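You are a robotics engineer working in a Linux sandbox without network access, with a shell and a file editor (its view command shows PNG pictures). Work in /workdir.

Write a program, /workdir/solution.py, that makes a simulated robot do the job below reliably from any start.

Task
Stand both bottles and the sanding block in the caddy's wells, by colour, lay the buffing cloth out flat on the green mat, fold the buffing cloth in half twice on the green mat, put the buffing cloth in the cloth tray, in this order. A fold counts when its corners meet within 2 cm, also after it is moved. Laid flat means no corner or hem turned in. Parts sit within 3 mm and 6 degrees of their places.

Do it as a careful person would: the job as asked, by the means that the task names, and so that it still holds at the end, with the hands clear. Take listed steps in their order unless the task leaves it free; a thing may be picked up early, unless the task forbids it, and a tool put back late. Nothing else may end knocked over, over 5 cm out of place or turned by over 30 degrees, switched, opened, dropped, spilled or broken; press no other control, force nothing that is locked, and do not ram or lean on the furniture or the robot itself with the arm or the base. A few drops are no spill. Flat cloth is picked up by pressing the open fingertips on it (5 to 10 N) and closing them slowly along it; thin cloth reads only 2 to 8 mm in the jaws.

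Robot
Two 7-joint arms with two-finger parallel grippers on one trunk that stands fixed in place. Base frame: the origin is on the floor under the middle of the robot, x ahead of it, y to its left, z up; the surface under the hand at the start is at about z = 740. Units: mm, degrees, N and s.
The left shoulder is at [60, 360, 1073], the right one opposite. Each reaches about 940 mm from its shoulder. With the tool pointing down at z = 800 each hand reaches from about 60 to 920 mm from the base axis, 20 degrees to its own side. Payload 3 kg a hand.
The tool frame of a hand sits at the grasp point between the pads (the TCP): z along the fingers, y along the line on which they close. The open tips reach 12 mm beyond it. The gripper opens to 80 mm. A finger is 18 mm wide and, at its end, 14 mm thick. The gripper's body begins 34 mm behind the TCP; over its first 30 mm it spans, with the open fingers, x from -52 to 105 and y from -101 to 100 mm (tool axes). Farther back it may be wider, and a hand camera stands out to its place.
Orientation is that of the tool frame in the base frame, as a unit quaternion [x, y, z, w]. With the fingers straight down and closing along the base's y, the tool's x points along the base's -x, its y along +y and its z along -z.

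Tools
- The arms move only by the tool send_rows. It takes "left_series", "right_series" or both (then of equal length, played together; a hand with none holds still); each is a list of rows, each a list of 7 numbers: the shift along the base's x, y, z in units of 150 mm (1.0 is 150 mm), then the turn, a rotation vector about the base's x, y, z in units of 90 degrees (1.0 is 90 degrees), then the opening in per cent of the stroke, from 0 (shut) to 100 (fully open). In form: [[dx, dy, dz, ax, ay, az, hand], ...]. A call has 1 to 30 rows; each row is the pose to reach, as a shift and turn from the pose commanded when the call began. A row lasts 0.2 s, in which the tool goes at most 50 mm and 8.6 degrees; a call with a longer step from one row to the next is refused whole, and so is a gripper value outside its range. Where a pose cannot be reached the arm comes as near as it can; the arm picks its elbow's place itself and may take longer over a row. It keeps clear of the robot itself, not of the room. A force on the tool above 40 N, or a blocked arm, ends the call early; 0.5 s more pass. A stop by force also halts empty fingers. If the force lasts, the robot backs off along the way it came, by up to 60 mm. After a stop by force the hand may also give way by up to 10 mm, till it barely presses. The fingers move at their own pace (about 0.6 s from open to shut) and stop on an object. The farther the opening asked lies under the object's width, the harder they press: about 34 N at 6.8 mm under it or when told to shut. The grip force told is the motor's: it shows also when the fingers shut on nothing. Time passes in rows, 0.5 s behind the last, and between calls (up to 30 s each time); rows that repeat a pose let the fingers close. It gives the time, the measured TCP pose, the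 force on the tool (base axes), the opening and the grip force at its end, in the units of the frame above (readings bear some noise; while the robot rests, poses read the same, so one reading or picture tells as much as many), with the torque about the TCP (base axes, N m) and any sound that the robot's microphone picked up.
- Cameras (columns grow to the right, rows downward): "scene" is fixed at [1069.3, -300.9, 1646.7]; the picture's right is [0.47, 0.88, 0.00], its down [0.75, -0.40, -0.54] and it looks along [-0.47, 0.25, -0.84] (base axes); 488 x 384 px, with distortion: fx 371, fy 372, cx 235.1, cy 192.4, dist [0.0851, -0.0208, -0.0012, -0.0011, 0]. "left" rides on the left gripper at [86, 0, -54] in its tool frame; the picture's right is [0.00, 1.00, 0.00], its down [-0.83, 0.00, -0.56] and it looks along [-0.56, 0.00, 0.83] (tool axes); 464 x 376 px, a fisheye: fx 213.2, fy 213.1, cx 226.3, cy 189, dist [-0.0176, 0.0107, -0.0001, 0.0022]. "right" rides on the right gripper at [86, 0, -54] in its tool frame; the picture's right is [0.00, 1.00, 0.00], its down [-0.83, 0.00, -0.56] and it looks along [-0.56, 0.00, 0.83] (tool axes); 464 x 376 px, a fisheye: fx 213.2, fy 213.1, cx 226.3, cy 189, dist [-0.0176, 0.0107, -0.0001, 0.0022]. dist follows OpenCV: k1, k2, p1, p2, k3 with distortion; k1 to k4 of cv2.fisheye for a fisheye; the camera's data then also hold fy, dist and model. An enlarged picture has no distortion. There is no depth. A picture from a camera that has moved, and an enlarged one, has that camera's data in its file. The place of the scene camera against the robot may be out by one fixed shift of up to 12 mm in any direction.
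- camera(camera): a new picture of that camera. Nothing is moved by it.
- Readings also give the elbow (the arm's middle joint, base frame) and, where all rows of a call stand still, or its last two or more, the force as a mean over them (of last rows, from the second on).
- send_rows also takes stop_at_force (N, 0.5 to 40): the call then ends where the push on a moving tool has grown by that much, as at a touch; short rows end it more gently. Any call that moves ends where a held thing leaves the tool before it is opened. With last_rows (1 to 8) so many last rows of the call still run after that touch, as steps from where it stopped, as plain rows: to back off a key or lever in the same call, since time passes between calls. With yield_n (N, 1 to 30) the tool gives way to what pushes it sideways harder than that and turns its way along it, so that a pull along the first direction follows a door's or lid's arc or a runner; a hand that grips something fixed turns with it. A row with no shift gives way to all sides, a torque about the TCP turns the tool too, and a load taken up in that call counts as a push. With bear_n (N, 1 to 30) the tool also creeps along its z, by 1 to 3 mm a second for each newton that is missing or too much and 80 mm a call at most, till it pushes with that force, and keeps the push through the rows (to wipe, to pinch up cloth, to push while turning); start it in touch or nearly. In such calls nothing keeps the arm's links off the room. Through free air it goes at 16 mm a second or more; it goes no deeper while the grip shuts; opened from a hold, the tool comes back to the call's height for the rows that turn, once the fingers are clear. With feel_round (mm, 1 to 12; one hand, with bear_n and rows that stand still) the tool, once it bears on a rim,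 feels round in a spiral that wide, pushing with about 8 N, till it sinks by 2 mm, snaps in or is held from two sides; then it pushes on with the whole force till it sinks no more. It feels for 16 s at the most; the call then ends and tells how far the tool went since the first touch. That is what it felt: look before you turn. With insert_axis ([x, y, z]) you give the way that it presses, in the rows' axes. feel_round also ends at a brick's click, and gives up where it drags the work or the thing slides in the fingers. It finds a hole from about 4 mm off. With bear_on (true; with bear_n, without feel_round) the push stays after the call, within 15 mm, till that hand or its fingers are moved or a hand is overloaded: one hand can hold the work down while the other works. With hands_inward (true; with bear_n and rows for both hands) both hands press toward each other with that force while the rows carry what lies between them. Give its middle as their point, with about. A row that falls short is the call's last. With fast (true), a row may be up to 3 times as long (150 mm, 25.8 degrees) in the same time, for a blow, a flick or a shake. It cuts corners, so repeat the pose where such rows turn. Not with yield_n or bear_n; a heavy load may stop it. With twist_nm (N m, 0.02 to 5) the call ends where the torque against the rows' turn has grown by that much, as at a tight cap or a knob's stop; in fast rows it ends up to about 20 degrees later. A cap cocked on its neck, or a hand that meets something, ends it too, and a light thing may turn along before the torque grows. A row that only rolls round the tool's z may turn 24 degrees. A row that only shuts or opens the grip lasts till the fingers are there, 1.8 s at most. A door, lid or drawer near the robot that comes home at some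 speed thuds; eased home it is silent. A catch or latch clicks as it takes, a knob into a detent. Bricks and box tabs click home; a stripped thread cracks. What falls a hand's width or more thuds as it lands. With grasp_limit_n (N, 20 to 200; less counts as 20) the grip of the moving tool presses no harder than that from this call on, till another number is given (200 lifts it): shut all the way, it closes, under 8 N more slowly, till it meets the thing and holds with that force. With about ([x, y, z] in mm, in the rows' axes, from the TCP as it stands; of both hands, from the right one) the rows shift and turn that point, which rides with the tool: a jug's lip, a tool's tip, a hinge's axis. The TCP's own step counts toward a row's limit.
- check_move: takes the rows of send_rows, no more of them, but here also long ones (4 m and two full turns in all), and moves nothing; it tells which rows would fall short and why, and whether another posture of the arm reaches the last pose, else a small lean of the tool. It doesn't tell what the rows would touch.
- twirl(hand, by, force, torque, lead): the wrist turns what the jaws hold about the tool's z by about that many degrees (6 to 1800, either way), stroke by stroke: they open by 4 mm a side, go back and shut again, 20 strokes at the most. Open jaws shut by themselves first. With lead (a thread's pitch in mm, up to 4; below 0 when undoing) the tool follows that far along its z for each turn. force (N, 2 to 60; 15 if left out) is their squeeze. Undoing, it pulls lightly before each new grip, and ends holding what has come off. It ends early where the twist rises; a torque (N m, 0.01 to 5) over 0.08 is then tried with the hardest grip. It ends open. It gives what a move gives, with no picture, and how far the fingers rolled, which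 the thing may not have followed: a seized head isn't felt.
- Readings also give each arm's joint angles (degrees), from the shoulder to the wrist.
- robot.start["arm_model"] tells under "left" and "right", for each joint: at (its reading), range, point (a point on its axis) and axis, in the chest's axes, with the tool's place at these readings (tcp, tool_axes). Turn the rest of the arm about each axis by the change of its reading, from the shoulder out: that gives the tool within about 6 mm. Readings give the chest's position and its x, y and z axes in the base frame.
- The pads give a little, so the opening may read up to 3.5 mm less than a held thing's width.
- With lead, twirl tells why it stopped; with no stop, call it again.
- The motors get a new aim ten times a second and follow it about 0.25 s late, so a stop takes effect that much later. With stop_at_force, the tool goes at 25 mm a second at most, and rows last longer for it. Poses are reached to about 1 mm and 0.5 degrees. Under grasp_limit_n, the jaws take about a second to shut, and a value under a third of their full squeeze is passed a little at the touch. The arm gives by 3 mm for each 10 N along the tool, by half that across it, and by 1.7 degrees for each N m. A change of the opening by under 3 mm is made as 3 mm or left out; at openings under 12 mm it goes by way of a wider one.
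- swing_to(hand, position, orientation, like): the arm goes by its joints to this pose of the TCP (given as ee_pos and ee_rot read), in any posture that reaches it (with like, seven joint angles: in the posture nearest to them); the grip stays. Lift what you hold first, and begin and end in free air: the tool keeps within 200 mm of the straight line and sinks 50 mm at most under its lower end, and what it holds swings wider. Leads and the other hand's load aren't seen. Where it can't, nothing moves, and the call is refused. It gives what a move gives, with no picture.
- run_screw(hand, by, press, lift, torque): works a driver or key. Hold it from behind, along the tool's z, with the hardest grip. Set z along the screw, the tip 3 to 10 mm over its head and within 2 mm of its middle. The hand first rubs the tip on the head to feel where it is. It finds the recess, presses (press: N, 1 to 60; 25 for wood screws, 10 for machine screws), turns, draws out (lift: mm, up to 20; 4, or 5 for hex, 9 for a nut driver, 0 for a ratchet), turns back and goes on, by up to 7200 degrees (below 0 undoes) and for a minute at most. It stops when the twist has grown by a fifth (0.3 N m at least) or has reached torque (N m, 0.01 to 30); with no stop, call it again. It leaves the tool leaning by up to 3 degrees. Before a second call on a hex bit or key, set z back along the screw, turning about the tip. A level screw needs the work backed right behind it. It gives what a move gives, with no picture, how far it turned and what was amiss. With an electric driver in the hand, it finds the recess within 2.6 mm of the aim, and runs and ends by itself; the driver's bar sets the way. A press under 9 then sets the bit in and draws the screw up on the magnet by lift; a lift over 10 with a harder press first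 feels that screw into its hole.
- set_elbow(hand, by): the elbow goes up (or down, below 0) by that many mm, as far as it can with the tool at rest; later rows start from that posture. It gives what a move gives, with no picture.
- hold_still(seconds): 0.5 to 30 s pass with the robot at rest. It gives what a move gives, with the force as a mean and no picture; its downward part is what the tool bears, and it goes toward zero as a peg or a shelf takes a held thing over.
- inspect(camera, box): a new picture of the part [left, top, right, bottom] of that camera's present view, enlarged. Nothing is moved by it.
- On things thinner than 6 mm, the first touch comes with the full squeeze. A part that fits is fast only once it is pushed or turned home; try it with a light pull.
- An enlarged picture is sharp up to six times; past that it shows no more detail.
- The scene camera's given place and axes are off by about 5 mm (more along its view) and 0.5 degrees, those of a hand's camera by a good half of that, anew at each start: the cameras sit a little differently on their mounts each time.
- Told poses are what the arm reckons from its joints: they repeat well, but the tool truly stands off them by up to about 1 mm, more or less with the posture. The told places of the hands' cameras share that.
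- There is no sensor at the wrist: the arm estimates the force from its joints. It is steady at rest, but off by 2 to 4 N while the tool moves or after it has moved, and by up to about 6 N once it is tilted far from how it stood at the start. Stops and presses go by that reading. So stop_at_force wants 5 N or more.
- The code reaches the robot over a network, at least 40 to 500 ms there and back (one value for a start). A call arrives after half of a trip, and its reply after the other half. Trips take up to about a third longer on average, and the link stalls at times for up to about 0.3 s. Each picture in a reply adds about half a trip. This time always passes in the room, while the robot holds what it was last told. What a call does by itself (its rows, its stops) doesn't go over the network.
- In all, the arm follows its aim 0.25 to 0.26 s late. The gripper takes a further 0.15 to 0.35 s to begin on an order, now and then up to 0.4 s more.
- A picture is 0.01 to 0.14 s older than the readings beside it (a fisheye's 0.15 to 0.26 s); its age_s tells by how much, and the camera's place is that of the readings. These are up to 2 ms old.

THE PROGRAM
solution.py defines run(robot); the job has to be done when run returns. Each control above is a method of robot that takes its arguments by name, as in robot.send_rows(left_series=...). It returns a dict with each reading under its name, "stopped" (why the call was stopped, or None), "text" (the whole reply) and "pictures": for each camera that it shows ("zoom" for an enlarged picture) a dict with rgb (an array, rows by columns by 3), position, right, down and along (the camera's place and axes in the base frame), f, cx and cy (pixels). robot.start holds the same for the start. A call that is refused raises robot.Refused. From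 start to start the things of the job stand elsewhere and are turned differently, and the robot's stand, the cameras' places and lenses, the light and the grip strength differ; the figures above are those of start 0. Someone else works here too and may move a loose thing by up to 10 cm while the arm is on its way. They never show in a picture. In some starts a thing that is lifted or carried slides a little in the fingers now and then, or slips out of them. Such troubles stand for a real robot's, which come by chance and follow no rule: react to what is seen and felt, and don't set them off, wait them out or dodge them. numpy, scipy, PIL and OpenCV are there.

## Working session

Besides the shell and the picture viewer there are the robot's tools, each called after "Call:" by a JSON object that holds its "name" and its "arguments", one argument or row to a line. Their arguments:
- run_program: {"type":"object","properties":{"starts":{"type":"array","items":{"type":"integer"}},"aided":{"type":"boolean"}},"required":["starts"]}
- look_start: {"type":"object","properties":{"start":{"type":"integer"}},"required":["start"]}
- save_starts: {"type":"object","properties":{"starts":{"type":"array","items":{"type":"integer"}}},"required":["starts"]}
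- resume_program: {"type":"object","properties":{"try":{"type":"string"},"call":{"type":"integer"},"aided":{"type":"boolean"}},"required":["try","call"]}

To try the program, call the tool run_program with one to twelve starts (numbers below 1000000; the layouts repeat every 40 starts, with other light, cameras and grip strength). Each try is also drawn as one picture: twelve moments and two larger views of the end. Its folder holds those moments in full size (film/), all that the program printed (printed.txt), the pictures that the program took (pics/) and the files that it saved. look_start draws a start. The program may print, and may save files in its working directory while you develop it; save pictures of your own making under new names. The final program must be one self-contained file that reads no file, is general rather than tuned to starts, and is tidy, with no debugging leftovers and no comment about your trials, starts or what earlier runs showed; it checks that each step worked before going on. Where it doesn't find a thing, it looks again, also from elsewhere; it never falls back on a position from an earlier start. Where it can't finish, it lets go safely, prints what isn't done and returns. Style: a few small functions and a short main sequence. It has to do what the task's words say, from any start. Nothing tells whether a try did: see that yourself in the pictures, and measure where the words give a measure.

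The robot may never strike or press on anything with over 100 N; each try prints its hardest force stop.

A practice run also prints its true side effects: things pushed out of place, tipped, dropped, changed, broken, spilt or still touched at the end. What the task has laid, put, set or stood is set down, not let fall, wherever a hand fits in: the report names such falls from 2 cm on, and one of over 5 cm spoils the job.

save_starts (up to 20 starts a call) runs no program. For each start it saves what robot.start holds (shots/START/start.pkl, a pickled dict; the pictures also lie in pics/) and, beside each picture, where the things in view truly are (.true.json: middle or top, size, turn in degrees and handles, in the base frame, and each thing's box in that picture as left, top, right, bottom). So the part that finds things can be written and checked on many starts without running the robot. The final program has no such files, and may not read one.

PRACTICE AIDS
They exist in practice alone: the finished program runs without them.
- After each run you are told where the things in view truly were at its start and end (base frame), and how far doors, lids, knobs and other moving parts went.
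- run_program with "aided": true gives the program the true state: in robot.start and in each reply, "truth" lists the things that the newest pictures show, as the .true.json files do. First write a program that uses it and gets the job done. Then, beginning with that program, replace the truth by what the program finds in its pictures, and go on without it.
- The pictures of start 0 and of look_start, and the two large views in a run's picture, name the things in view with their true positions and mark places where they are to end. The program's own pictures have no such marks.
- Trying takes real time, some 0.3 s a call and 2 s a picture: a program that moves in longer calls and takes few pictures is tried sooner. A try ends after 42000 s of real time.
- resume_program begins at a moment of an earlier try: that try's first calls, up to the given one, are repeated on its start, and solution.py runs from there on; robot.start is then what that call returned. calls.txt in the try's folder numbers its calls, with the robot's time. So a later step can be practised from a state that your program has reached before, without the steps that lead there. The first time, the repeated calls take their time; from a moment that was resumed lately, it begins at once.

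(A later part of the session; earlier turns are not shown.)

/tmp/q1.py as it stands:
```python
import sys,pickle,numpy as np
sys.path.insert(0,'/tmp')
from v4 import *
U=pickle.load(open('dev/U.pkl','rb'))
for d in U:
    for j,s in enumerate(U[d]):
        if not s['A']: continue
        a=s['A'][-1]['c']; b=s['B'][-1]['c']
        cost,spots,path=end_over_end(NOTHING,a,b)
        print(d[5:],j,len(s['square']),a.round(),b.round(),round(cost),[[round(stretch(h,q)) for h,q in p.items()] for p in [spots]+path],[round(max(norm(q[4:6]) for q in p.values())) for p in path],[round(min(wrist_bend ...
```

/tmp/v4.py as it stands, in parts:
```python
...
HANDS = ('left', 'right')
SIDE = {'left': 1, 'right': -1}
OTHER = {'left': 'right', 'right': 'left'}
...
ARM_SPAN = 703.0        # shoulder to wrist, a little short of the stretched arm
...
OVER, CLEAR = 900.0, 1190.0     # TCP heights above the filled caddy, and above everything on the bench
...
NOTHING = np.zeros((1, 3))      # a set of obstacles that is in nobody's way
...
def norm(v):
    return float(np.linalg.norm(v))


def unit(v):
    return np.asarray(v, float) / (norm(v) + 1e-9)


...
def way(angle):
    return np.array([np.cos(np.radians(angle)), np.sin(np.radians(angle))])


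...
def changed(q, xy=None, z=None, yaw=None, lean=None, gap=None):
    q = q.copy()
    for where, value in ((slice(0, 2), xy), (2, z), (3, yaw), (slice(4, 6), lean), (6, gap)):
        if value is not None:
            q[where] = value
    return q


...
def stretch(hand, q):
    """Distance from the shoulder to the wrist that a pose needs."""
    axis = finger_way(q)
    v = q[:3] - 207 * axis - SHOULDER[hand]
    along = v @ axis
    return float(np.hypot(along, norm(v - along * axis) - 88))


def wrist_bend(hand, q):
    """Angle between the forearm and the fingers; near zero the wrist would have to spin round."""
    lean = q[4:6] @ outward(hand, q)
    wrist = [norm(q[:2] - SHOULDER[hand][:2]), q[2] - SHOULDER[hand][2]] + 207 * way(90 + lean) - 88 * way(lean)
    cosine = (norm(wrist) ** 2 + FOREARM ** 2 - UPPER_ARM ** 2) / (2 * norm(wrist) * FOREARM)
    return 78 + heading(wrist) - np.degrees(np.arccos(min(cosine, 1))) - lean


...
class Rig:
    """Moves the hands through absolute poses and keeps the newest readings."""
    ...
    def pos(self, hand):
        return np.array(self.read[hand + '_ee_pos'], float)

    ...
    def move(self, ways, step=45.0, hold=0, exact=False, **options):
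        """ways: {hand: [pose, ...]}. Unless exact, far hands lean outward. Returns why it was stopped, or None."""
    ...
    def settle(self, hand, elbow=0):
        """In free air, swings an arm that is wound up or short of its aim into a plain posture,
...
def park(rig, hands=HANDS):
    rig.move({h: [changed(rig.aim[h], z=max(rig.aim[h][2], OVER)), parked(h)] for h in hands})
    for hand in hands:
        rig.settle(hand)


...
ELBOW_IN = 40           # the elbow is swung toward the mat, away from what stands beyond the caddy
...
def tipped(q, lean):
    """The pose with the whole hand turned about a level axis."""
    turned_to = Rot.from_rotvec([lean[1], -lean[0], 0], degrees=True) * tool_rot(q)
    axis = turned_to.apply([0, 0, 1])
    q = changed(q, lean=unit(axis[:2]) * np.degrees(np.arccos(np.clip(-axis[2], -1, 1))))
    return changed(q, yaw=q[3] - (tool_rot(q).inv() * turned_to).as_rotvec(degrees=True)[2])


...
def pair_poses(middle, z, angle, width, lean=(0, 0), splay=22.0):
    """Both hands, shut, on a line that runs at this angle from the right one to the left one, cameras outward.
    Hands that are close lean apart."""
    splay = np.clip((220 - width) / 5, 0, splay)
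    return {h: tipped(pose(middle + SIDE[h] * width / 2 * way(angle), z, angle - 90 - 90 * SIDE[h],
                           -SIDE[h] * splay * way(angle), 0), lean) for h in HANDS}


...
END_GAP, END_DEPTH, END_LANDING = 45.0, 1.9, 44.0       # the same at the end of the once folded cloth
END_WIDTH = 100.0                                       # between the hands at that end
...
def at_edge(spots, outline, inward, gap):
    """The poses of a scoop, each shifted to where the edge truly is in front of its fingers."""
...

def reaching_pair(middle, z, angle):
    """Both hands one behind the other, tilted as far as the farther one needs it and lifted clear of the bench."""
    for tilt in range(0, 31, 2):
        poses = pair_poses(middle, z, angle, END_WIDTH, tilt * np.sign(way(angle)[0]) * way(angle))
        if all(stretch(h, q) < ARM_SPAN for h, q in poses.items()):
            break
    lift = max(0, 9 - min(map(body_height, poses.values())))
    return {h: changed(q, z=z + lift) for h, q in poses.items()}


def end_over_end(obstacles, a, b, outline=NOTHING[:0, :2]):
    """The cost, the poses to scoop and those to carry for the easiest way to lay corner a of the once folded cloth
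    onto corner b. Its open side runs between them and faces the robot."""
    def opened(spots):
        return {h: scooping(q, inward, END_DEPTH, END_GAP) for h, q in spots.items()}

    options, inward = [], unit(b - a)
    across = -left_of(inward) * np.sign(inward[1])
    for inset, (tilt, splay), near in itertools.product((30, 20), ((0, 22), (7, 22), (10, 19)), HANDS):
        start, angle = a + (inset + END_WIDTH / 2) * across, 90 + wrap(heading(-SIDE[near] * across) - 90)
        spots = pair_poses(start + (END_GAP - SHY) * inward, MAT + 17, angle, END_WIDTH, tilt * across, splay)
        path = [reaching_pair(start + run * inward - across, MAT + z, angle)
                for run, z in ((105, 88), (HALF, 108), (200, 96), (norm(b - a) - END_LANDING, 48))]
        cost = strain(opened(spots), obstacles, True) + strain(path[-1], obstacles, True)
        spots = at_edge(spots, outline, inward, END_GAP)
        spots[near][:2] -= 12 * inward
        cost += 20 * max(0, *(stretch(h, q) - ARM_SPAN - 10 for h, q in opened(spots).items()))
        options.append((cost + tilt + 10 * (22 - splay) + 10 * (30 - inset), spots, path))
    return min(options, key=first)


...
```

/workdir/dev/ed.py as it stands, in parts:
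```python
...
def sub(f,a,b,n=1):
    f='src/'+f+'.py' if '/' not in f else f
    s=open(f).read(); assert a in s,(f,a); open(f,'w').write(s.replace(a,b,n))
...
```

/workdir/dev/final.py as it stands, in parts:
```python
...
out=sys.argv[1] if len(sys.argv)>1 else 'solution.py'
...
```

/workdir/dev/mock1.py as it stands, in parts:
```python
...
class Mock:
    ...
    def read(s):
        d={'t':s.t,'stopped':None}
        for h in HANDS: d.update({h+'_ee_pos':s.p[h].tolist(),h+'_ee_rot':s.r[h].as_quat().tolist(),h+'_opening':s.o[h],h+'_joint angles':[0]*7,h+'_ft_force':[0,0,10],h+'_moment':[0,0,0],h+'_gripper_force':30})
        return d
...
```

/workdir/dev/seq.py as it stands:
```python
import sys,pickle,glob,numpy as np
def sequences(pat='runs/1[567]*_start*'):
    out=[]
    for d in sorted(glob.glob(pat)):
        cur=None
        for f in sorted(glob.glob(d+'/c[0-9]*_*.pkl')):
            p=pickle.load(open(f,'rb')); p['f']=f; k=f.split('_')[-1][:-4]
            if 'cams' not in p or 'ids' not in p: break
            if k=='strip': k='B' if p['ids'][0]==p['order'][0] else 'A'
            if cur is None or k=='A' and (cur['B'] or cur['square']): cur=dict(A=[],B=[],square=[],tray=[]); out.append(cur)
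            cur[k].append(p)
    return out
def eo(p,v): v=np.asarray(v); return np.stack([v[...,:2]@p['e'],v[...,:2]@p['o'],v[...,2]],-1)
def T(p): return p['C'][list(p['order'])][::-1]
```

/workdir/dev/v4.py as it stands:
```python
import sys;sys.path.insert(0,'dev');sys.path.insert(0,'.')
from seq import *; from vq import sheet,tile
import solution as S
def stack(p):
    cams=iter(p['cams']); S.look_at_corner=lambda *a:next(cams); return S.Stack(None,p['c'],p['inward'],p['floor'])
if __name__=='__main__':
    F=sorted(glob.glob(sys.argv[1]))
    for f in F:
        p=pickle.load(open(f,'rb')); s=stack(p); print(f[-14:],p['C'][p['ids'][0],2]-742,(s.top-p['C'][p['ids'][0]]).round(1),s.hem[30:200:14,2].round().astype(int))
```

View /workdir/dev/m1.png

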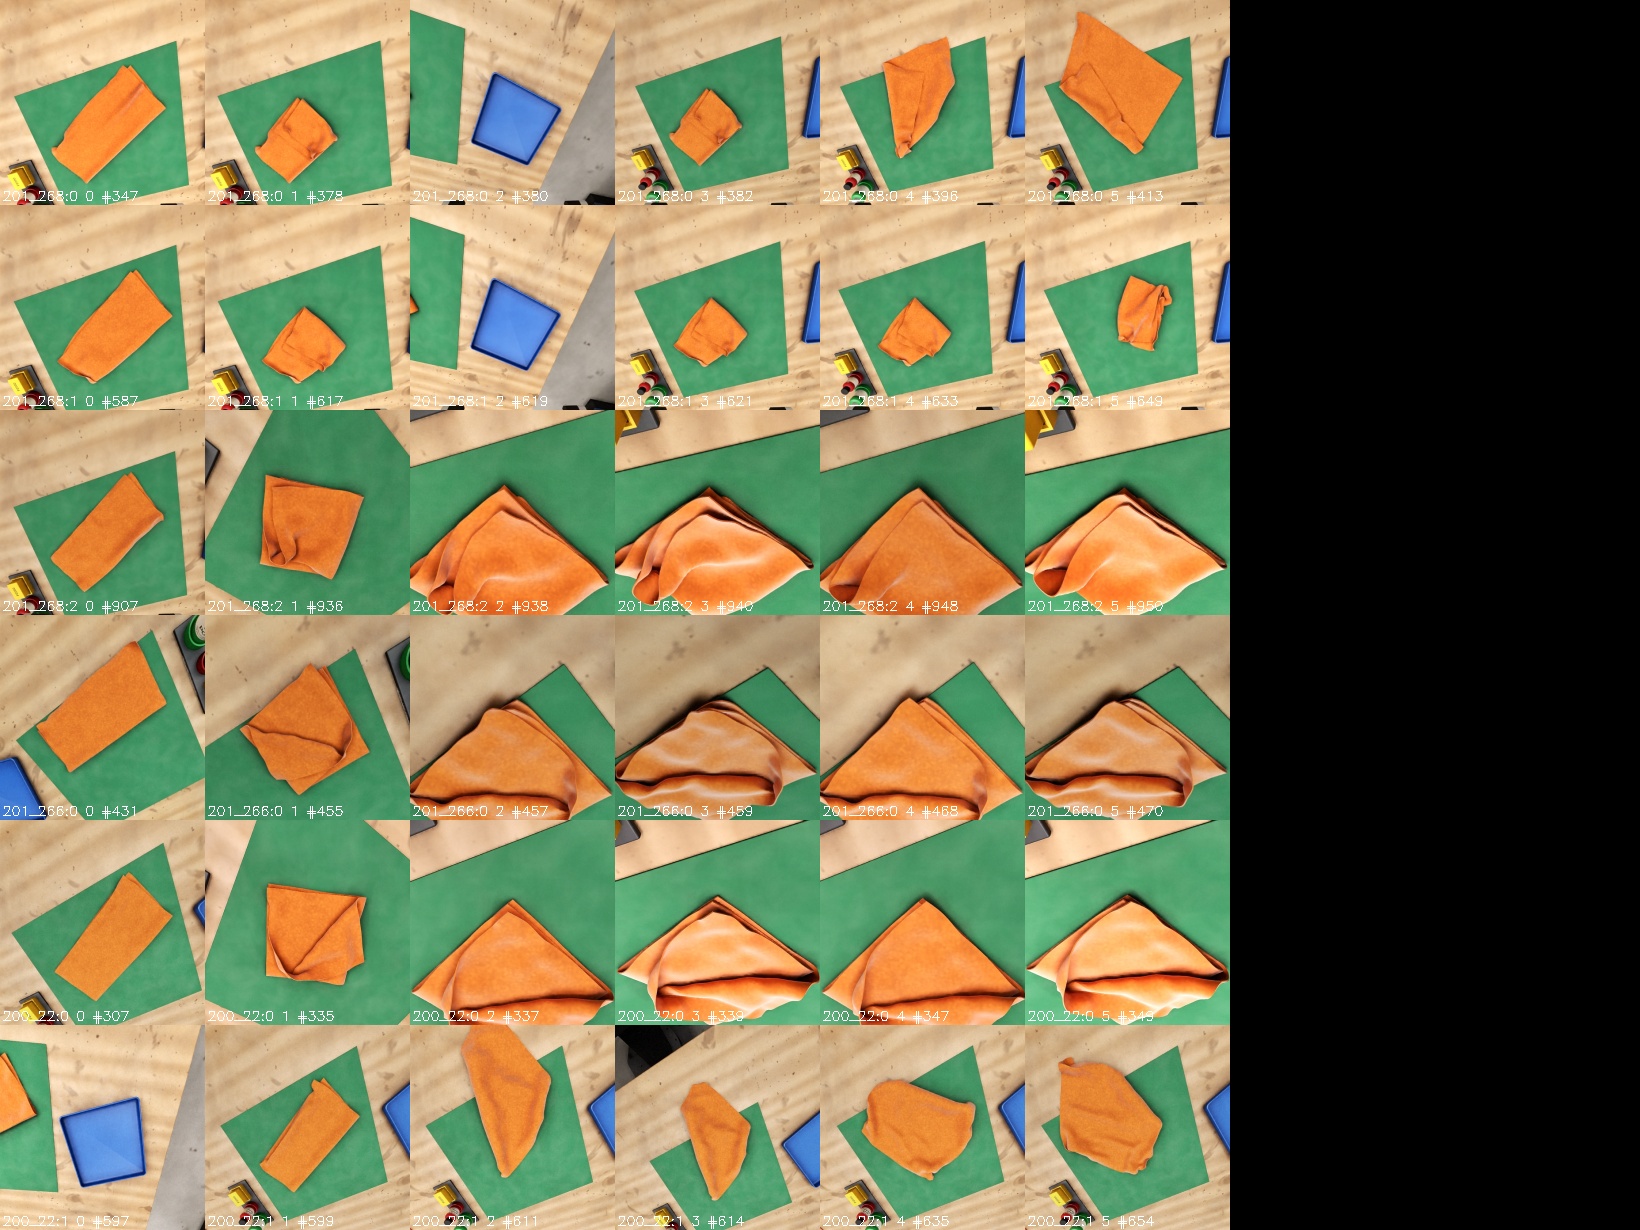

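```bash
cd /workdir && cp /tmp/v4.py solution.py && cat >> solution.py <<'E'


def run(robot):
    rig = Rig(robot)
    park(rig)
    for a, b in (((569, 179), (668, -98)), ((574, 193), (668, -80)), ((580, 185), (675, -92)), ((568,190),(650,-90))):
        a, b = np.array(a, float), np.array(b, float)
        cost, spots, path = end_over_end(NOTHING, a, b)
        park(rig)
        rig.move({h: [changed(q, z=OVER), changed(q, z=800)] for h, q in spots.items()})
        for P in (path[:2], path[2:], path[3:]):
            t = rig.read['t']; p=P[-1]
            r = rig.move({h: [p[h] for p in P] for h in HANDS}, step=18, hold=1, exact=True)
            print(r, round(rig.read['t'] - t, 1), [(rig.pos(h) - p[h][:3]).round().tolist() for h in HANDS], rig.read['right_joint angles'], rig.read['right_elbow'])
            if r: print(rig.read['text'][:300])
    raise RuntimeError('test only')
E
```

```text
(no output)
```

Call:
{"name": "run_program", "arguments": {
  "starts": [268],
  "aided": true
}}

```text
start 268: the program crashed; ended at 82 s after 25 calls; force stops 0; side effects: none; picture: runs/204_start268/film.png
truly, at the start (base frame, mm): polish bottle middle [951.0, -292.0, 790.0], turned 47.0 degrees; sealant bottle middle [528.0, -245.0, 786.0], turned 46.0 degrees; sanding block middle [652.0, -371.0, 763.0], turned -78.0 degrees; buffing cloth middle [745.0, 80.0, 762.0], its own corners [[803.0, 76.0, 743.0], [822.0, 148.0, 754.0], [673.0, 68.0, 753.0], [783.0, -6.0, 745.0]], 27% lying open; green mat top [725.0, 62.0, 742.0], turned 80.0 degrees; cloth tray top [782.0, 423.0, 744.0], turned 70.0 degrees; wiring chart middle [309.0, -669.0, 930.0], turned 80.0 degrees; breakout box middle [462.0, -695.0, 786.0], turned 80.0 degrees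; left lamp cluster middle [437.0, -899.0, 804.0], turned 80.0 degrees; green plug middle [579.0, -639.0, 746.0], turned 80.0 degrees; right lamp cluster middle [504.0, -494.0, 804.0], turned 80.0 degrees; blue plug middle [588.0, -589.0, 746.0], turned 80.0 degrees; cloth tray middle [782.0, 423.0, 752.0], turned 70.0 degrees; blue plug middle [596.0, -540.0, 746.0], turned 80.0 degrees; red plug middle [604.0, -491.0, 746.0], turned 80.0 degrees; blue test lead middle [709.0, -585.0, 742.0]
truly, at the end (base frame, mm): polish bottle middle [951.0, -292.0, 790.0], turned 47.0 degrees; sealant bottle middle [528.0, -245.0, 786.0], turned 46.0 degrees; sanding block middle [652.0, -371.0, 763.0], turned -78.0 degrees; buffing cloth middle [745.0, 80.0, 762.0], its own corners [[803.0, 76.0, 743.0], [822.0, 148.0, 754.0], [673.0, 68.0, 753.0], [783.0, -6.0, 745.0]], 27% lying open; green mat top [725.0, 62.0, 742.0], turned 80.0 degrees; cloth tray top [782.0, 423.0, 744.0], turned 70.0 degrees; polishing caddy middle [750.0, -216.0, 754.0], turned 170.0 degrees; red plug middle [613.0, -442.0, 746.0], turned 80.0 degrees; cloth tray middle [782.0, 423.0, 752.0], turned 70.0 degrees
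.7]
left_ee_rot: [0.985, 0.17, -0.027, 0.002]
left_ft_force: [0.4, -0.6, 0.5]
left_moment: [0.06, 0.2, -0.03]
left_opening: 0.0
left_gripper_force: 15.6
left_joint angles: [24.2, 63.1, 1.8, 55.5, 0.4, 63.8, -135.6]
left_elbow: [350.1, 227.0, 1141.9]
right_ee_pos
None 2.4 [[-0.0, -0.0, 0.0], [0.0, -1.0, 0.0]] [22.5, 41.2, 12.4, 100.8, -45.9, 17.8, 52.6] [301.0, -241.0, 1258.0]
None 2.4 [[-0.0, 1.0, -1.0], [0.0, 1.0, 1.0]] [63.2, 62.1, -44.2, 110.2, -21.0, -32.9, 58.8] [249.9, -112.3, 1169.1]
None 1.1 [[0.0, 1.0, -0.0], [-0.0, -1.0, -1.0]] [63.2, 62.2, -44.2, 110.3, -20.9, -33.1, 58.8] [250.0, -112.0, 1168.0]
None 2.5 [[-1.0, -1.0, -1.0], [-0.0, -0.0, -0.0]] [21.5, 40.0, 12.5, 102.9, -47.8, 17.0, 53.6] [300.1, -245.9, 1263.1]
stopped in row 1 (right hand): the arm was blocked (upper arm on something outside); the commanded pose is now the measured one 2.2 [[-35.0, 93.0, 48.0], [-31.0, 93.0, 49.0]] [-18.2, 68.2, 66.7, 99.4, -97.3, 52.4, 67.1] [373.8, -383.9, 1159.9]
t: 58.1
left_ee_pos: [738.5, 81.2, 849.2]
left_ee_rot: [0.975, 0.16, -0.154, 0.027]
left_ft_force: [0.3, -0.7, 0.4]
left_moment: [0.14, 0.24, 0.0]
left_opening: 0.0
left_gripper_force: 15.3
left_joint angles: [12.3, 60.9, 13.2, 55.4, -0.2, 78.5, -141.1]
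left_elbow: [364.0, 274.0, 1156.9]
right_ee_po
stopped in row 4 (right hand): the arm was blocked; the commanded pose is now the measured one 1.3 [[-24.0, 65.0, 33.0], [-22.0, 65.0, 35.0]] [-21.7, 66.8, 63.3, 103.4, -109.3, 45.5, 75.8] [371.2, -403.9, 1162.9]
t: 59.4
left_ee_pos: [749.0, 52.9, 835.0]
left_ee_rot: [0.983, 0.162, -0.09, 0.013]
left_ft_force: [-0.3, -0.2, 1.0]
left_moment: [0.1, 0.15, -0.06]
left_opening: 0.0
left_gripper_force: 15.6
left_joint angles: [16.1, 61.6, 11.4, 56.3, -3.5, 70.7, -137.6]
left_elbow: [359.1, 255.9, 1152.1]
right_ee_
None 2.4 [[-0.0, -0.0, 0.0], [0.0, 0.0, -0.0]] [22.0, 39.7, 13.7, 102.5, -46.1, 21.0, 55.4] [297.0, -243.0, 1264.9]
None 2.5 [[0.0, -0.0, 0.0], [1.0, -0.0, 0.0]] [-10.3, 51.9, 38.7, 105.1, -137.0, 28.6, 118.0] [352.9, -361.0, 1217.1]
None 1.1 [[-0.0, 1.0, -0.0], [-1.0, -0.0, -0.0]] [-11.8, 52.8, 40.4, 105.6, -137.1, 29.6, 116.7] [354.0, -367.1, 1214.0]
Traceback (most recent call last):
  File "solution.py", line 2140, in run
    raise RuntimeError('test only')
RuntimeError: test only
```

```bash
cd /workdir && cp old/final_v3.py solution.py; cat runs/204_start268/printed.txt
```

```text
None 2.4 [[-1.0, -0.0, -0.0], [1.0, -1.0, -1.0]] [22.5, 39.8, 11.0, 103.5, -45.3, 15.5, 51.6] [298.0, -243.9, 1264.1]
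stopped in row 1 (right hand): the arm was blocked (upper arm on something outside); the commanded pose is now the measured one 3.1 [[-36.0, 95.0, 48.0], [-33.0, 98.0, 57.0]] [-17.3, 65.3, 64.7, 99.6, -95.1, 49.4, 67.2] [370.1, -379.0, 1173.1]
t: 16.4
left_ee_pos: [738.7, 81.5, 850.0]
left_ee_rot: [0.973, 0.169, -0.155, 0.025]
left_ft_force: [-0.4, 1.8, 0.4]
left_moment: [-0.26, 0.05, -0.07]
left_opening: 0.0
left_gripper_force: 15.7
left_joint angles: [16.5, 60.4, 5.3, 55.0, 6.7, 79.0, -142.6]
left_elbow: [360.0, 262.9, 1158.0]
right_ee_
stopped in row 6 (right hand): the arm was blocked; the commanded pose is now the measured one 1.7 [[-16.0, 38.0, 19.0], [-14.0, 42.0, 25.0]] [-23.0, 64.1, 58.5, 105.1, -121.7, 38.4, 86.4] [365.8, -414.0, 1172.0]
t: 18.1
left_ee_pos: [758.7, 24.6, 820.7]
left_ee_rot: [0.985, 0.17, -0.027, 0.002]
left_ft_force: [0.4, -0.6, 0.5]
left_moment: [0.06, 0.2, -0.03]
left_opening: 0.0
left_gripper_force: 15.6
left_joint angles: [24.2, 63.1, 1.8, 55.5, 0.4, 63.8, -135.6]
left_elbow: [350.1, 227.0, 1141.9]
right_ee_pos
None 2.4 [[-0.0, -0.0, 0.0], [0.0, -1.0, 0.0]] [22.5, 41.2, 12.4, 100.8, -45.9, 17.8, 52.6] [301.0, -241.0, 1258.0]
None 2.4 [[-0.0, 1.0, -1.0], [0.0, 1.0, 1.0]] [63.2, 62.1, -44.2, 110.2, -21.0, -32.9, 58.8] [249.9, -112.3, 1169.1]
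None 1.1 [[0.0, 1.0, -0.0], [-0.0, -1.0, -1.0]] [63.2, 62.2, -44.2, 110.3, -20.9, -33.1, 58.8] [250.0, -112.0, 1168.0]
None 2.5 [[-1.0, -1.0, -1.0], [-0.0, -0.0, -0.0]] [21.5, 40.0, 12.5, 102.9, -47.8, 17.0, 53.6] [300.1, -245.9, 1263.1]
stopped in row 1 (right hand): the arm was blocked (upper arm on something outside); the commanded pose is now the measured one 2.2 [[-35.0, 93.0, 48.0], [-31.0, 93.0, 49.0]] [-18.2, 68.2, 66.7, 99.4, -97.3, 52.4, 67.1] [373.8, -383.9, 1159.9]
t: 58.1
left_ee_pos: [738.5, 81.2, 849.2]
left_ee_rot: [0.975, 0.16, -0.154, 0.027]
left_ft_force: [0.3, -0.7, 0.4]
left_moment: [0.14, 0.24, 0.0]
left_opening: 0.0
left_gripper_force: 15.3
left_joint angles: [12.3, 60.9, 13.2, 55.4, -0.2, 78.5, -141.1]
left_elbow: [364.0, 274.0, 1156.9]
right_ee_po
stopped in row 4 (right hand): the arm was blocked; the commanded pose is now the measured one 1.3 [[-24.0, 65.0, 33.0], [-22.0, 65.0, 35.0]] [-21.7, 66.8, 63.3, 103.4, -109.3, 45.5, 75.8] [371.2, -403.9, 1162.9]
t: 59.4
left_ee_pos: [749.0, 52.9, 835.0]
left_ee_rot: [0.983, 0.162, -0.09, 0.013]
left_ft_force: [-0.3, -0.2, 1.0]
left_moment: [0.1, 0.15, -0.06]
left_opening: 0.0
left_gripper_force: 15.6
left_joint angles: [16.1, 61.6, 11.4, 56.3, -3.5, 70.7, -137.6]
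left_elbow: [359.1, 255.9, 1152.1]
right_ee_
None 2.4 [[-0.0, -0.0, 0.0], [0.0, 0.0, -0.0]] [22.0, 39.7, 13.7, 102.5, -46.1, 21.0, 55.4] [297.0, -243.0, 1264.9]
None 2.5 [[0.0, -0.0, 0.0], [1.0, -0.0, 0.0]] [-10.3, 51.9, 38.7, 105.1, -137.0, 28.6, 118.0] [352.9, -361.0, 1217.1]
None 1.1 [[-0.0, 1.0, -0.0], [-1.0, -0.0, -0.0]] [-11.8, 52.8, 40.4, 105.6, -137.1, 29.6, 116.7] [354.0, -367.1, 1214.0]
Traceback (most recent call last):
  File "solution.py", line 2140, in run
    raise RuntimeError('test only')
RuntimeError: test only
```

```bash
cd /workdir && grep -n "ELBOW_IN" src/*.py; cp /tmp/v4.py solution.py && cat >> solution.py <<'E'


def run(robot):
    rig = Rig(robot)
    park(rig)
    for elbow in (ELBOW_IN, 25):
      for a, b in (((569, 179), (668, -98)), ((580, 185), (675, -92)), ((568,190),(650,-90)), ((540,152),(647,-120))):
        a, b = np.array(a, float), np.array(b, float)
        cost, spots, path = end_over_end(NOTHING, a, b)
        park(rig)
        rig.settle('right', elbow)
        rig.move({h: [changed(q, z=OVER), changed(q, z=800)] for h, q in spots.items()})
        print('>',elbow,rig.read['right_joint angles'], rig.read['right_elbow'],[round(norm(rig.pos(h)[:2]-spots[h][:2])) for h in HANDS])
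        for P in (path[:2], path[2:]):
            t = rig.read['t']; p=P[-1]
            r = rig.move({h: [p[h] for p in P] for h in HANDS}, step=18, hold=1, exact=True)
            print(r, round(rig.read['t'] - t, 1), [round(norm(rig.pos(h) - p[h][:3])) for h in HANDS], rig.read['right_joint angles'], rig.read['right_elbow'])
    raise RuntimeError('test only')
E
```

```text
src/c1_partsee.py:7:ELBOW_IN = 40           # the elbow is swung toward the mat, away from what stands beyond the caddy
src/c1_partsee.py:164:    rig.settle(hand, ELBOW_IN)
src/c2_parts.py:239:        rig.settle(hand, ELBOW_IN)
```

Call:
{"name": "run_program", "arguments": {
  "starts": [268],
  "aided": true
}}

```text
start 268: the program crashed; ended at 163 s after 52 calls; force stops 0; side effects: none; picture: runs/205_start268/film.png
truly, at the start (base frame, mm): polish bottle middle [951.0, -292.0, 790.0], turned 47.0 degrees; sealant bottle middle [528.0, -245.0, 786.0], turned 46.0 degrees; sanding block middle [652.0, -371.0, 763.0], turned -78.0 degrees; buffing cloth middle [745.0, 80.0, 762.0], its own corners [[803.0, 76.0, 743.0], [822.0, 148.0, 754.0], [673.0, 68.0, 753.0], [783.0, -6.0, 745.0]], 27% lying open; green mat top [725.0, 62.0, 742.0], turned 80.0 degrees; cloth tray top [782.0, 423.0, 744.0], turned 70.0 degrees; wiring chart middle [309.0, -669.0, 930.0], turned 80.0 degrees; breakout box middle [462.0, -695.0, 786.0], turned 80.0 degrees; left lamp cluster middle [437.0, -899.0, 804.0], turned 80.0 degrees; green plug middle [579.0, -639.0, 746.0], turned 80.0 degrees; right lamp cluster middle [504.0, -494.0, 804.0], turned 80.0 degrees; blue plug middle [588.0, -589.0, 746.0], turned 80.0 degrees; cloth tray middle [782.0, 423.0, 752.0], turned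 70.0 degrees; blue plug middle [596.0, -540.0, 746.0], turned 80.0 degrees; red plug middle [604.0, -491.0, 746.0], turned 80.0 degrees; blue test lead middle [709.0, -585.0, 742.0]
truly, at the end (base frame, mm): polish bottle middle [951.0, -292.0, 790.0], turned 47.0 degrees; sealant bottle middle [528.0, -245.0, 786.0], turned 46.0 degrees; sanding block middle [652.0, -371.0, 763.0], turned -78.0 degrees; buffing cloth middle [745.0, 80.0, 762.0], its own corners [[803.0, 76.0, 743.0], [822.0, 148.0, 754.0], [673.0, 68.0, 753.0], [783.0, -6.0, 745.0]], 27% lying open; green mat top [725.0, 62.0, 742.0], turned 80.0 degrees; cloth tray top [782.0, 423.0, 744.0], turned 70.0 degrees; polishing caddy middle [750.0, -216.0, 754.0], turned 170.0 degrees; cloth tray middle [782.0, 423.0, 752.0], turned 70.0 degrees
2] [260.9, -139.0, 1206.0] [0, 1]
None 2.6 [1, 1] [41.2, 38.7, -7.3, 106.1, -15.3, 10.9, 32.1] [263.9, -196.1, 1267.7]
None 4.4 [0, 0] [93.5, 87.7, -67.4, 104.5, 145.7, 30.1, -68.0] [116.9, -38.9, 1054.1]
> 40 [50.0, 51.8, -6.4, 87.5, -14.8, 22.7, 43.5] [259.0, -137.0, 1203.9] [0, 1]
None 2.4 [1, 0] [41.7, 38.3, -6.9, 105.8, -16.4, 13.9, 35.8] [261.1, -194.1, 1270.1]
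None 2.2 [1, 1] [59.9, 56.0, -36.0, 115.5, -10.5, -30.0, 44.4] [251.9, -124.9, 1193.9]
> 40 [50.4, 45.5, -7.4, 100.5, -14.2, 14.8, 37.9] [248.0, -149.0, 1236.2] [1, 0]
None 2.5 [0, 1] [36.5, 34.3, -2.9, 112.6, -13.6, 12.2, 25.4] [259.8, -216.9, 1288.2]
stopped in row 1 (right hand): the arm was blocked (upper arm on something outside); the commanded pose is now the measured one 2.7 [113, 115] [-23.7, 66.5, 68.7, 105.9, -93.4, 52.9, 63.1] [366.8, -410.9, 1172.0]
> 25 [42.6, 50.8, 1.0, 89.1, -25.7, 21.7, 45.9] [278.1, -158.0, 1208.9] [0, 0]
None 2.5 [0, 0] [33.5, 38.6, -0.2, 105.4, -27.5, 12.3, 39.3] [277.9, -216.1, 1268.9]
stopped in row 1 (right hand): the arm was blocked; the commanded pose is now the measured one 2.5 [112, 111] [-18.7, 67.9, 66.7, 99.6, -96.3, 51.7, 65.7] [372.9, -385.9, 1160.8]
> 25 [42.8, 51.3, 1.0, 88.0, -26.1, 22.7, 46.8] [278.2, -156.0, 1206.1] [0, 0]
None 2.4 [0, 1] [33.8, 38.7, -0.3, 105.0, -28.0, 12.6, 40.5] [278.0, -215.0, 1267.8]
stopped in row 1 (right hand): the arm was blocked; the commanded pose is now the measured one 2.7 [110, 114] [-19.5, 69.5, 69.1, 99.2, -99.1, 54.1, 66.7] [373.9, -388.9, 1156.1]
> 25 [42.8, 51.8, 1.9, 86.6, -28.8, 24.5, 52.0] [278.1, -154.9, 1204.1] [1, 1]
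None 2.7 [1, 0] [33.3, 38.3, 1.4, 104.6, -29.9, 16.2, 45.1] [276.9, -214.9, 1270.0]
None 2.2 [1, 0] [66.9, 61.8, -47.0, 114.1, -22.4, -31.8, 63.8] [235.0, -103.1, 1173.0]
> 25 [38.2, 45.7, 5.0, 98.6, -35.5, 18.5, 51.5] [279.1, -179.0, 1235.0] [1, 1]
None 2.4 [1, 1] [24.4, 34.7, 8.5, 111.2, -33.2, 14.9, 39.6] [280.0, -247.0, 1286.1]
stopped in row 2 (right hand): the arm was blocked (upper arm on something outside); the commanded pose is now the measured one 3.3 [113, 116] [-23.2, 65.3, 67.6, 106.1, -93.1, 51.2, 64.1] [365.8, -408.0, 1177.1]
Traceback (most recent call last):
  File "solution.py", line 2142, in run
    raise RuntimeError('test only')
RuntimeError: test only
```

```bash
cd /workdir && cp old/final_v3.py solution.py; cat runs/205_start268/printed.txt
```

```text
> 40 [49.7, 50.9, -6.8, 89.6, -12.4, 20.3, 37.4] [258.9, -140.1, 1208.9] [1, 1]
None 2.4 [1, 1] [41.4, 38.8, -7.6, 106.5, -14.0, 10.2, 30.3] [262.9, -195.0, 1267.8]
stopped in row 1 (right hand): the arm was blocked; the commanded pose is now the measured one 2.9 [112, 113] [-18.4, 67.9, 66.2, 99.7, -96.8, 51.0, 67.0] [374.2, -384.9, 1160.8]
> 40 [49.6, 51.4, -6.5, 88.6, -13.7, 21.0, 39.2] [260.9, -139.0, 1206.0] [0, 1]
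None 2.6 [1, 1] [41.2, 38.7, -7.3, 106.1, -15.3, 10.9, 32.1] [263.9, -196.1, 1267.7]
None 4.4 [0, 0] [93.5, 87.7, -67.4, 104.5, 145.7, 30.1, -68.0] [116.9, -38.9, 1054.1]
> 40 [50.0, 51.8, -6.4, 87.5, -14.8, 22.7, 43.5] [259.0, -137.0, 1203.9] [0, 1]
None 2.4 [1, 0] [41.7, 38.3, -6.9, 105.8, -16.4, 13.9, 35.8] [261.1, -194.1, 1270.1]
None 2.2 [1, 1] [59.9, 56.0, -36.0, 115.5, -10.5, -30.0, 44.4] [251.9, -124.9, 1193.9]
> 40 [50.4, 45.5, -7.4, 100.5, -14.2, 14.8, 37.9] [248.0, -149.0, 1236.2] [1, 0]
None 2.5 [0, 1] [36.5, 34.3, -2.9, 112.6, -13.6, 12.2, 25.4] [259.8, -216.9, 1288.2]
stopped in row 1 (right hand): the arm was blocked (upper arm on something outside); the commanded pose is now the measured one 2.7 [113, 115] [-23.7, 66.5, 68.7, 105.9, -93.4, 52.9, 63.1] [366.8, -410.9, 1172.0]
> 25 [42.6, 50.8, 1.0, 89.1, -25.7, 21.7, 45.9] [278.1, -158.0, 1208.9] [0, 0]
None 2.5 [0, 0] [33.5, 38.6, -0.2, 105.4, -27.5, 12.3, 39.3] [277.9, -216.1, 1268.9]
stopped in row 1 (right hand): the arm was blocked; the commanded pose is now the measured one 2.5 [112, 111] [-18.7, 67.9, 66.7, 99.6, -96.3, 51.7, 65.7] [372.9, -385.9, 1160.8]
> 25 [42.8, 51.3, 1.0, 88.0, -26.1, 22.7, 46.8] [278.2, -156.0, 1206.1] [0, 0]
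None 2.4 [0, 1] [33.8, 38.7, -0.3, 105.0, -28.0, 12.6, 40.5] [278.0, -215.0, 1267.8]
stopped in row 1 (right hand): the arm was blocked; the commanded pose is now the measured one 2.7 [110, 114] [-19.5, 69.5, 69.1, 99.2, -99.1, 54.1, 66.7] [373.9, -388.9, 1156.1]
> 25 [42.8, 51.8, 1.9, 86.6, -28.8, 24.5, 52.0] [278.1, -154.9, 1204.1] [1, 1]
None 2.7 [1, 0] [33.3, 38.3, 1.4, 104.6, -29.9, 16.2, 45.1] [276.9, -214.9, 1270.0]
None 2.2 [1, 0] [66.9, 61.8, -47.0, 114.1, -22.4, -31.8, 63.8] [235.0, -103.1, 1173.0]
> 25 [38.2, 45.7, 5.0, 98.6, -35.5, 18.5, 51.5] [279.1, -179.0, 1235.0] [1, 1]
None 2.4 [1, 1] [24.4, 34.7, 8.5, 111.2, -33.2, 14.9, 39.6] [280.0, -247.0, 1286.1]
stopped in row 2 (right hand): the arm was blocked (upper arm on something outside); the commanded pose is now the measured one 3.3 [113, 116] [-23.2, 65.3, 67.6, 106.1, -93.1, 51.2, 64.1] [365.8, -408.0, 1177.1]
Traceback (most recent call last):
  File "solution.py", line 2142, in run
    raise RuntimeError('test only')
RuntimeError: test only
```

```bash
cd /workdir && cat dev/r14.py; cat dev/ed.py; python3 - <<'E'
import sys; sys.path.insert(0,'dev'); from ed import *
s=open('src/g_fold.py').read()
old=s[s.index('def reaching_pair'):s.index('    lift = max(0, 9 - min(map(body_height')]
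sub('g_fold',old,'''def reaching_pair(middle, z, angle):
    """Both hands one behind the other, tilted as far as the farther one needs it and lifted clear of the bench.
    That one leans aside instead where the nearer wrist is bent back so far that its elbow would swing out."""
    poses, (far, near) = pair_poses(middle, z, angle, END_WIDTH), HANDS[::1 if way(angle)[0] > 0 else -1]
    for _ in range(20):
        if stretch(far, poses[far]) < ARM_SPAN:
            break
        if wrist_bend(near, poses[near]) > -20:
            poses = {h: tipped(q, 2 * SIDE[far] * way(angle)) for h, q in poses.items()}
        else:
            poses[far] = tipped(poses[far], 2 * way(angle - 90))
''')
sub('g_fold',"""        spots = at_edge(spots, outline, inward, END_GAP)
""","""        cost += 2 * abs(path[-1][OTHER[near]][4:6] @ inward)
        spots = at_edge(spots, outline, inward, END_GAP)
""")
E
python3 dev/final.py /tmp/v4.py; python3 /tmp/q1.py | grep -v "22, 22, 22, 22"; cp /tmp/v4.py solution.py && cat >> solution.py <<'E'


def run(robot):
    rig = Rig(robot)
    park(rig)
    for a, b in (((569, 179), (668, -98)), ((580, 185), (675, -92)), ((568,190),(650,-90)), ((540,152),(647,-120)), ((557,176),(654,-95)), ((585,180),(685,-100)), ((584,178),(605,-112))):
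        a, b = np.array(a, float), np.array(b, float)
        cost, spots, path = end_over_end(NOTHING, a, b)
        park(rig)
        rig.move({h: [changed(q, z=OVER), changed(q, z=800)] for h, q in spots.items()})
        for P in (path[:2], path[2:]):
            t = rig.read['t']; p=P[-1]
            r = rig.move({h: [p[h] for p in P] for h in HANDS}, step=18, hold=1, exact=True)
        print(r, round(rig.read['t'] - t, 1), [round(norm(rig.pos(h) - p[h][:3])) for h in HANDS], rig.read['right_joint angles'], rig.read['right_elbow'])
        t = rig.read['t']
        r = rig.move({h: [changed(q, xy=q[:2] + 30 * unit(b-a), z=q[2] + up, gap=30) for up in (5, 90)] for h, q in path[-1].items()}, step=10)
        print('   ',r, round(rig.read['t'] - t, 1), [round(norm(rig.pos(h) - rig.aim[h][:3])) for h in HANDS], rig.read['right_joint angles'], rig.read['right_elbow'])
    raise RuntimeError('test only')
E
```

```text
import sys; sys.path.insert(0,'dev'); from r10 import *
import v4
from multiprocessing import Pool
def f(s): return replay(s,v4)
O=Pool(2).map(f,GOOD); US=[(r,j,s) for r in U for j,s in enumerate(U[r]) if s['square']]; OU=Pool(2).map(f,[u[2] for u in US])
R=report('v4',(O,{u[0][5:]:o[-1][3][0] for u,o in zip(US,OU)}))
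for lo,hi in ((0,16),(16,17),(17,18),(18,19),(19,20),(20,21),(21,22),(22,24),(24,99)):
    m=(R[:,4]>=lo)&(R[:,4]<hi); print(lo,f'{(R[m,5]<20).sum()}/{m.sum()}',end='; ')
print()
for (r,j,s),o in zip(US,OU):
    print(r[5:].replace('start',''),j,' | '.join(' '.join(f"{e[3][0]:.0f}/{e[4]:.0f}"+(f"n{100*s[k][e[1]]['S']['neat']:.0f}" if s[k][e[1]]['S']['neat']<.87 else '') for e in o if e[0]==k) for k in ('square','tray')),'z%.0f'%s['square'][-1]['S']['tip'][2],END.get(r[5:],'ok') if j==len(U[r])-1 else 'retry')
import re
def sub(f,a,b,n=1):
    f='src/'+f+'.py' if '/' not in f else f
    s=open(f).read(); assert a in s,(f,a); open(f,'w').write(s.replace(a,b,n))
def fn(f,name,new):
    """replace a top-level def/class by new text"""
    f='src/'+f+'.py' if '/' not in f else f
    s=open(f).read(); m=re.search(rf'^(def|class) {name}\b.*?(?=^\S(?<![\)\]])|\Z)',s[:],re.S|re.M)
    a=m.start(); m2=re.search(r'^\S',s[s.index('\n',a):],re.M); b=s.index('\n',a)+m2.start() if m2 else len(s)
    new=new.strip('\n'); open(f,'w').write(s[:a]+(new+('\n\n\n' if m2 else '\n') if new else '')+s[b:])
undefined set()
unused ['_', '__init__']
2131 lines; over 130: 0
199_start251 0 1 [529. 266.] [636.   0.] 70 [[603, 661], [627, 612], [649, 592], [679, 576], [702, 569]] [22, 22, 22, 24] [24, 22, 20, 16, 8] -68
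200_start21 0 2 [503. 148.] [ 589. -117.] 114 [[602, 556], [633, 506], [659, 487], [694, 474], [700, 463]] [22, 22, 22, 30] [8, 8, 8, 4, -14] -72
200_start22 0 2 [530. 161.] [ 638. -116.] 155 [[620, 583], [651, 539], [678, 524], [702, 505], [699, 494]] [22, 22, 26, 38] [11, 11, 11, 2, -22] -69
200_start22 1 0 [540. 152.] [ 647. -120.] 172 [[632, 584], [664, 542], [691, 527], [700, 499], [699, 500]] [22, 22, 32, 38] [11, 11, 11, -7, -21] -69
200_start22 2 2 [527. 155.] [ 631. -112.] 145 [[619, 577], [650, 533], [678, 518], [703, 499], [701, 490]] [22, 22, 26, 38] [10, 11, 11, 1, -22] -69
200_start23 0 2 [ 518. -230.] [636.  32.] 69 [[627, 593], [582, 621], [565, 646], [552, 679], [545, 700]] [22, 22, 22, 26] [18, 17, 16, 13, 2] 66
200_start24 0 4 [ 517. -214.] [608.  54.] 84 [[614, 601], [562, 627], [542, 650], [525, 682], [515, 699]] [22, 22, 22, 26] [16, 15, 14, 10, -2] 71
200_start24 1 3 [ 514. -187.] [629.  76.] 96 [[593, 597], [548, 627], [533, 654], [522, 689], [511, 702]] [22, 22, 22, 30] [12, 12, 12, 9, -8] 66
200_start25 0 1 [ 584. -178.] [605. 112.] 381 [[629, 686], [563, 696], [528, 701], [491, 701], [480, 702]] [24, 28, 36, 40] [21, 15, 8, -9, -22] 86
200_start28 0 3 [569. 207.] [631. -77.] 243 [[659, 640], [680, 585], [701, 562], [698, 523], [701, 511]] [22, 22, 32, 40] [21, 19, 17, -2, -20] -78
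200_start28 1 3 [557. 176.] [654. -95.] 183 [[645, 612], [674, 567], [699, 550], [699, 516], [703, 517]] [22, 22, 34, 40] [15, 15, 14, -7, -21] -70
200_start29 0 1 [550. 179.] [ 621. -104.] 197 [[645, 608], [669, 555], [692, 534], [699, 501], [702, 491]] [22, 22, 30, 38] [16, 14, 14, -2, -21] -76
201_start268 0 0 [569. 179.] [668. -98.] 220 [[656, 622], [684, 578], [698, 553], [698, 523], [699, 526]] [22, 26, 38, 42] [16, 16, 10, -12, -23] -70
201_start268 1 0 [574. 193.] [664. -68.] 207 [[659, 635], [686, 590], [698, 564], [702, 535], [702, 537]] [22, 26, 36, 42] [19, 18, 11, -7, -21] -71
201_start268 2 2 [568. 190.] [650. -90.] 224 [[658, 628], [683, 579], [700, 555], [702, 522], [701, 518]] [22, 24, 34, 40] [18, 17, 13, -6, -20] -74
201_start32 0 3 [ 506. -197.] [588.  81.] 91 [[594, 595], [539, 621], [517, 645], [499, 676], [487, 698]] [22, 22, 22, 26] [14, 13, 12, 8, -5] 74
201_start34 0 2 [574. 194.] [651. -84.] 245 [[663, 635], [687, 585], [697, 557], [698, 524], [701, 521]] [22, 26, 36, 42] [20, 18, 11, -8, -23] -74
201_start35 0 2 [478. 151.] [ 577. -127.] 97 [[576, 543], [607, 492], [634, 473], [670, 460], [700, 453]] [22, 22, 22, 26] [6, 7, 6, 3, -10] -70
201_start39 0 4 [ 547. -279.] [639.  -1.] 116 [[681, 622], [628, 642], [607, 663], [587, 690], [568, 703]] [22, 22, 22, 28] [29, 25, 23, 18, 3] 72
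201_start39 1 2 [ 555. -280.] [648.  -4.] 137 [[687, 630], [635, 650], [614, 671], [595, 698], [570, 698]] [22, 22, 22, 32] [30, 26, 24, 19, -2] 71
```

Call:
{"name": "run_program", "arguments": {
  "starts": [268],
  "aided": true
}}

```text
start 268: the program crashed; ended at 152 s after 43 calls; force stops 0; side effects: none; picture: runs/206_start268/film.png
truly, at the start (base frame, mm): polish bottle middle [951.0, -292.0, 790.0], turned 47.0 degrees; sealant bottle middle [528.0, -245.0, 786.0], turned 46.0 degrees; sanding block middle [652.0, -371.0, 763.0], turned -78.0 degrees; buffing cloth middle [745.0, 80.0, 762.0], its own corners [[803.0, 76.0, 743.0], [822.0, 148.0, 754.0], [673.0, 68.0, 753.0], [783.0, -6.0, 745.0]], 27% lying open; green mat top [725.0, 62.0, 742.0], turned 80.0 degrees; cloth tray top [782.0, 423.0, 744.0], turned 70.0 degrees; wiring chart middle [309.0, -669.0, 930.0], turned 80.0 degrees; breakout box middle [462.0, -695.0, 786.0], turned 80.0 degrees; left lamp cluster middle [437.0, -899.0, 804.0], turned 80.0 degrees; green plug middle [579.0, -639.0, 746.0], turned 80.0 degrees; right lamp cluster middle [504.0, -494.0, 804.0], turned 80.0 degrees; blue plug middle [588.0, -589.0, 746.0], turned 80.0 degrees; cloth tray middle [782.0, 423.0, 752.0], turned 70.0 degrees; blue plug middle [596.0, -540.0, 746.0], turned 80.0 degrees; red plug middle [604.0, -491.0, 746.0], turned 80.0 degrees; blue test lead middle [709.0, -585.0, 742.0]
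truly, at the end (base frame, mm): polish bottle middle [951.0, -292.0, 790.0], turned 47.0 degrees; sealant bottle middle [528.0, -245.0, 786.0], turned 46.0 degrees; sanding block middle [652.0, -371.0, 763.0], turned -78.0 degrees; buffing cloth middle [745.0, 80.0, 761.0], its own corners [[803.0, 76.0, 743.0], [822.0, 148.0, 754.0], [673.0, 68.0, 753.0], [783.0, -6.0, 745.0]], 26% lying open; green mat top [725.0, 62.0, 742.0], turned 80.0 degrees; cloth tray top [782.0, 423.0, 744.0], turned 70.0 degrees; polishing caddy middle [750.0, -216.0, 754.0], turned 170.0 degrees; red plug middle [613.0, -442.0, 746.0], turned 80.0 degrees; red plug middle [604.0, -491.0, 746.0], turned 80.0 degrees; red test lead middle [726.0, -486.0, 742.0]; right lamp cluster middle [504.0, -494.0, 804.0], turned 80.0 degrees
None 2.3 [1, 1] [59.0, 59.8, -45.7, 106.1, -46.4, -28.7, 77.7] [266.1, -131.0, 1182.1]
    None 3.2 [1, 1] [48.6, 41.3, -36.7, 111.1, -58.6, -20.1, 72.9] [267.8, -199.0, 1267.0]
None 2.3 [1, 0] [58.2, 60.5, -45.6, 103.1, -50.0, -26.9, 82.0] [269.9, -133.3, 1179.1]
    None 3.3 [1, 2] [46.8, 41.8, -34.8, 107.7, -63.9, -18.0, 78.6] [273.1, -201.9, 1262.9]
None 2.4 [0, 1] [63.5, 60.5, -49.9, 106.2, -54.2, -27.5, 90.8] [250.8, -119.0, 1181.9]
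    None 3.2 [1, 1] [49.4, 38.1, -34.8, 113.2, -61.5, -14.6, 77.6] [256.9, -202.0, 1280.1]
None 2.4 [1, 1] [8.0, 44.8, 13.0, 101.1, -124.4, 5.8, 115.3] [334.0, -303.1, 1241.0]
    None 3.3 [1, 1] [-1.3, 33.8, 18.0, 110.3, -100.6, 3.0, 88.4] [301.1, -339.9, 1291.9]
None 2.5 [0, 1] [59.9, 58.3, -46.0, 107.2, -51.7, -27.9, 81.6] [261.1, -130.9, 1190.0]
    None 3.3 [1, 1] [45.1, 38.0, -32.0, 111.3, -67.5, -16.3, 78.5] [267.0, -214.0, 1279.0]
None 2.4 [1, 1] [55.2, 60.4, -44.1, 101.2, -51.7, -27.2, 81.3] [280.9, -142.9, 1177.1]
    None 3.2 [0, 0] [41.3, 41.1, -30.0, 106.4, -64.8, -17.0, 75.4] [284.3, -217.9, 1264.1]
None 2.4 [1, 1] [-5.8, 44.1, 33.2, 112.6, -118.6, 30.5, 118.6] [333.1, -342.9, 1251.8]
    None 3.2 [1, 1] [-10.7, 29.9, 34.4, 119.6, -106.2, 23.8, 108.7] [281.1, -354.0, 1313.0]
Traceback (most recent call last):
  File "solution.py", line 2148, in run
    raise RuntimeError('test only')
RuntimeError: test only
```

```bash
cd /workdir && cp old/final_v3.py solution.py; cat runs/206_start268/printed.txt
```

```text
None 2.3 [1, 1] [59.0, 59.8, -45.7, 106.1, -46.4, -28.7, 77.7] [266.1, -131.0, 1182.1]
    None 3.2 [1, 1] [48.6, 41.3, -36.7, 111.1, -58.6, -20.1, 72.9] [267.8, -199.0, 1267.0]
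None 2.3 [1, 0] [58.2, 60.5, -45.6, 103.1, -50.0, -26.9, 82.0] [269.9, -133.3, 1179.1]
    None 3.3 [1, 2] [46.8, 41.8, -34.8, 107.7, -63.9, -18.0, 78.6] [273.1, -201.9, 1262.9]
None 2.4 [0, 1] [63.5, 60.5, -49.9, 106.2, -54.2, -27.5, 90.8] [250.8, -119.0, 1181.9]
    None 3.2 [1, 1] [49.4, 38.1, -34.8, 113.2, -61.5, -14.6, 77.6] [256.9, -202.0, 1280.1]
None 2.4 [1, 1] [8.0, 44.8, 13.0, 101.1, -124.4, 5.8, 115.3] [334.0, -303.1, 1241.0]
    None 3.3 [1, 1] [-1.3, 33.8, 18.0, 110.3, -100.6, 3.0, 88.4] [301.1, -339.9, 1291.9]
None 2.5 [0, 1] [59.9, 58.3, -46.0, 107.2, -51.7, -27.9, 81.6] [261.1, -130.9, 1190.0]
    None 3.3 [1, 1] [45.1, 38.0, -32.0, 111.3, -67.5, -16.3, 78.5] [267.0, -214.0, 1279.0]
None 2.4 [1, 1] [55.2, 60.4, -44.1, 101.2, -51.7, -27.2, 81.3] [280.9, -142.9, 1177.1]
    None 3.2 [0, 0] [41.3, 41.1, -30.0, 106.4, -64.8, -17.0, 75.4] [284.3, -217.9, 1264.1]
None 2.4 [1, 1] [-5.8, 44.1, 33.2, 112.6, -118.6, 30.5, 118.6] [333.1, -342.9, 1251.8]
    None 3.2 [1, 1] [-10.7, 29.9, 34.4, 119.6, -106.2, 23.8, 108.7] [281.1, -354.0, 1313.0]
Traceback (most recent call last):
  File "solution.py", line 2148, in run
    raise RuntimeError('test only')
RuntimeError: test only
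```

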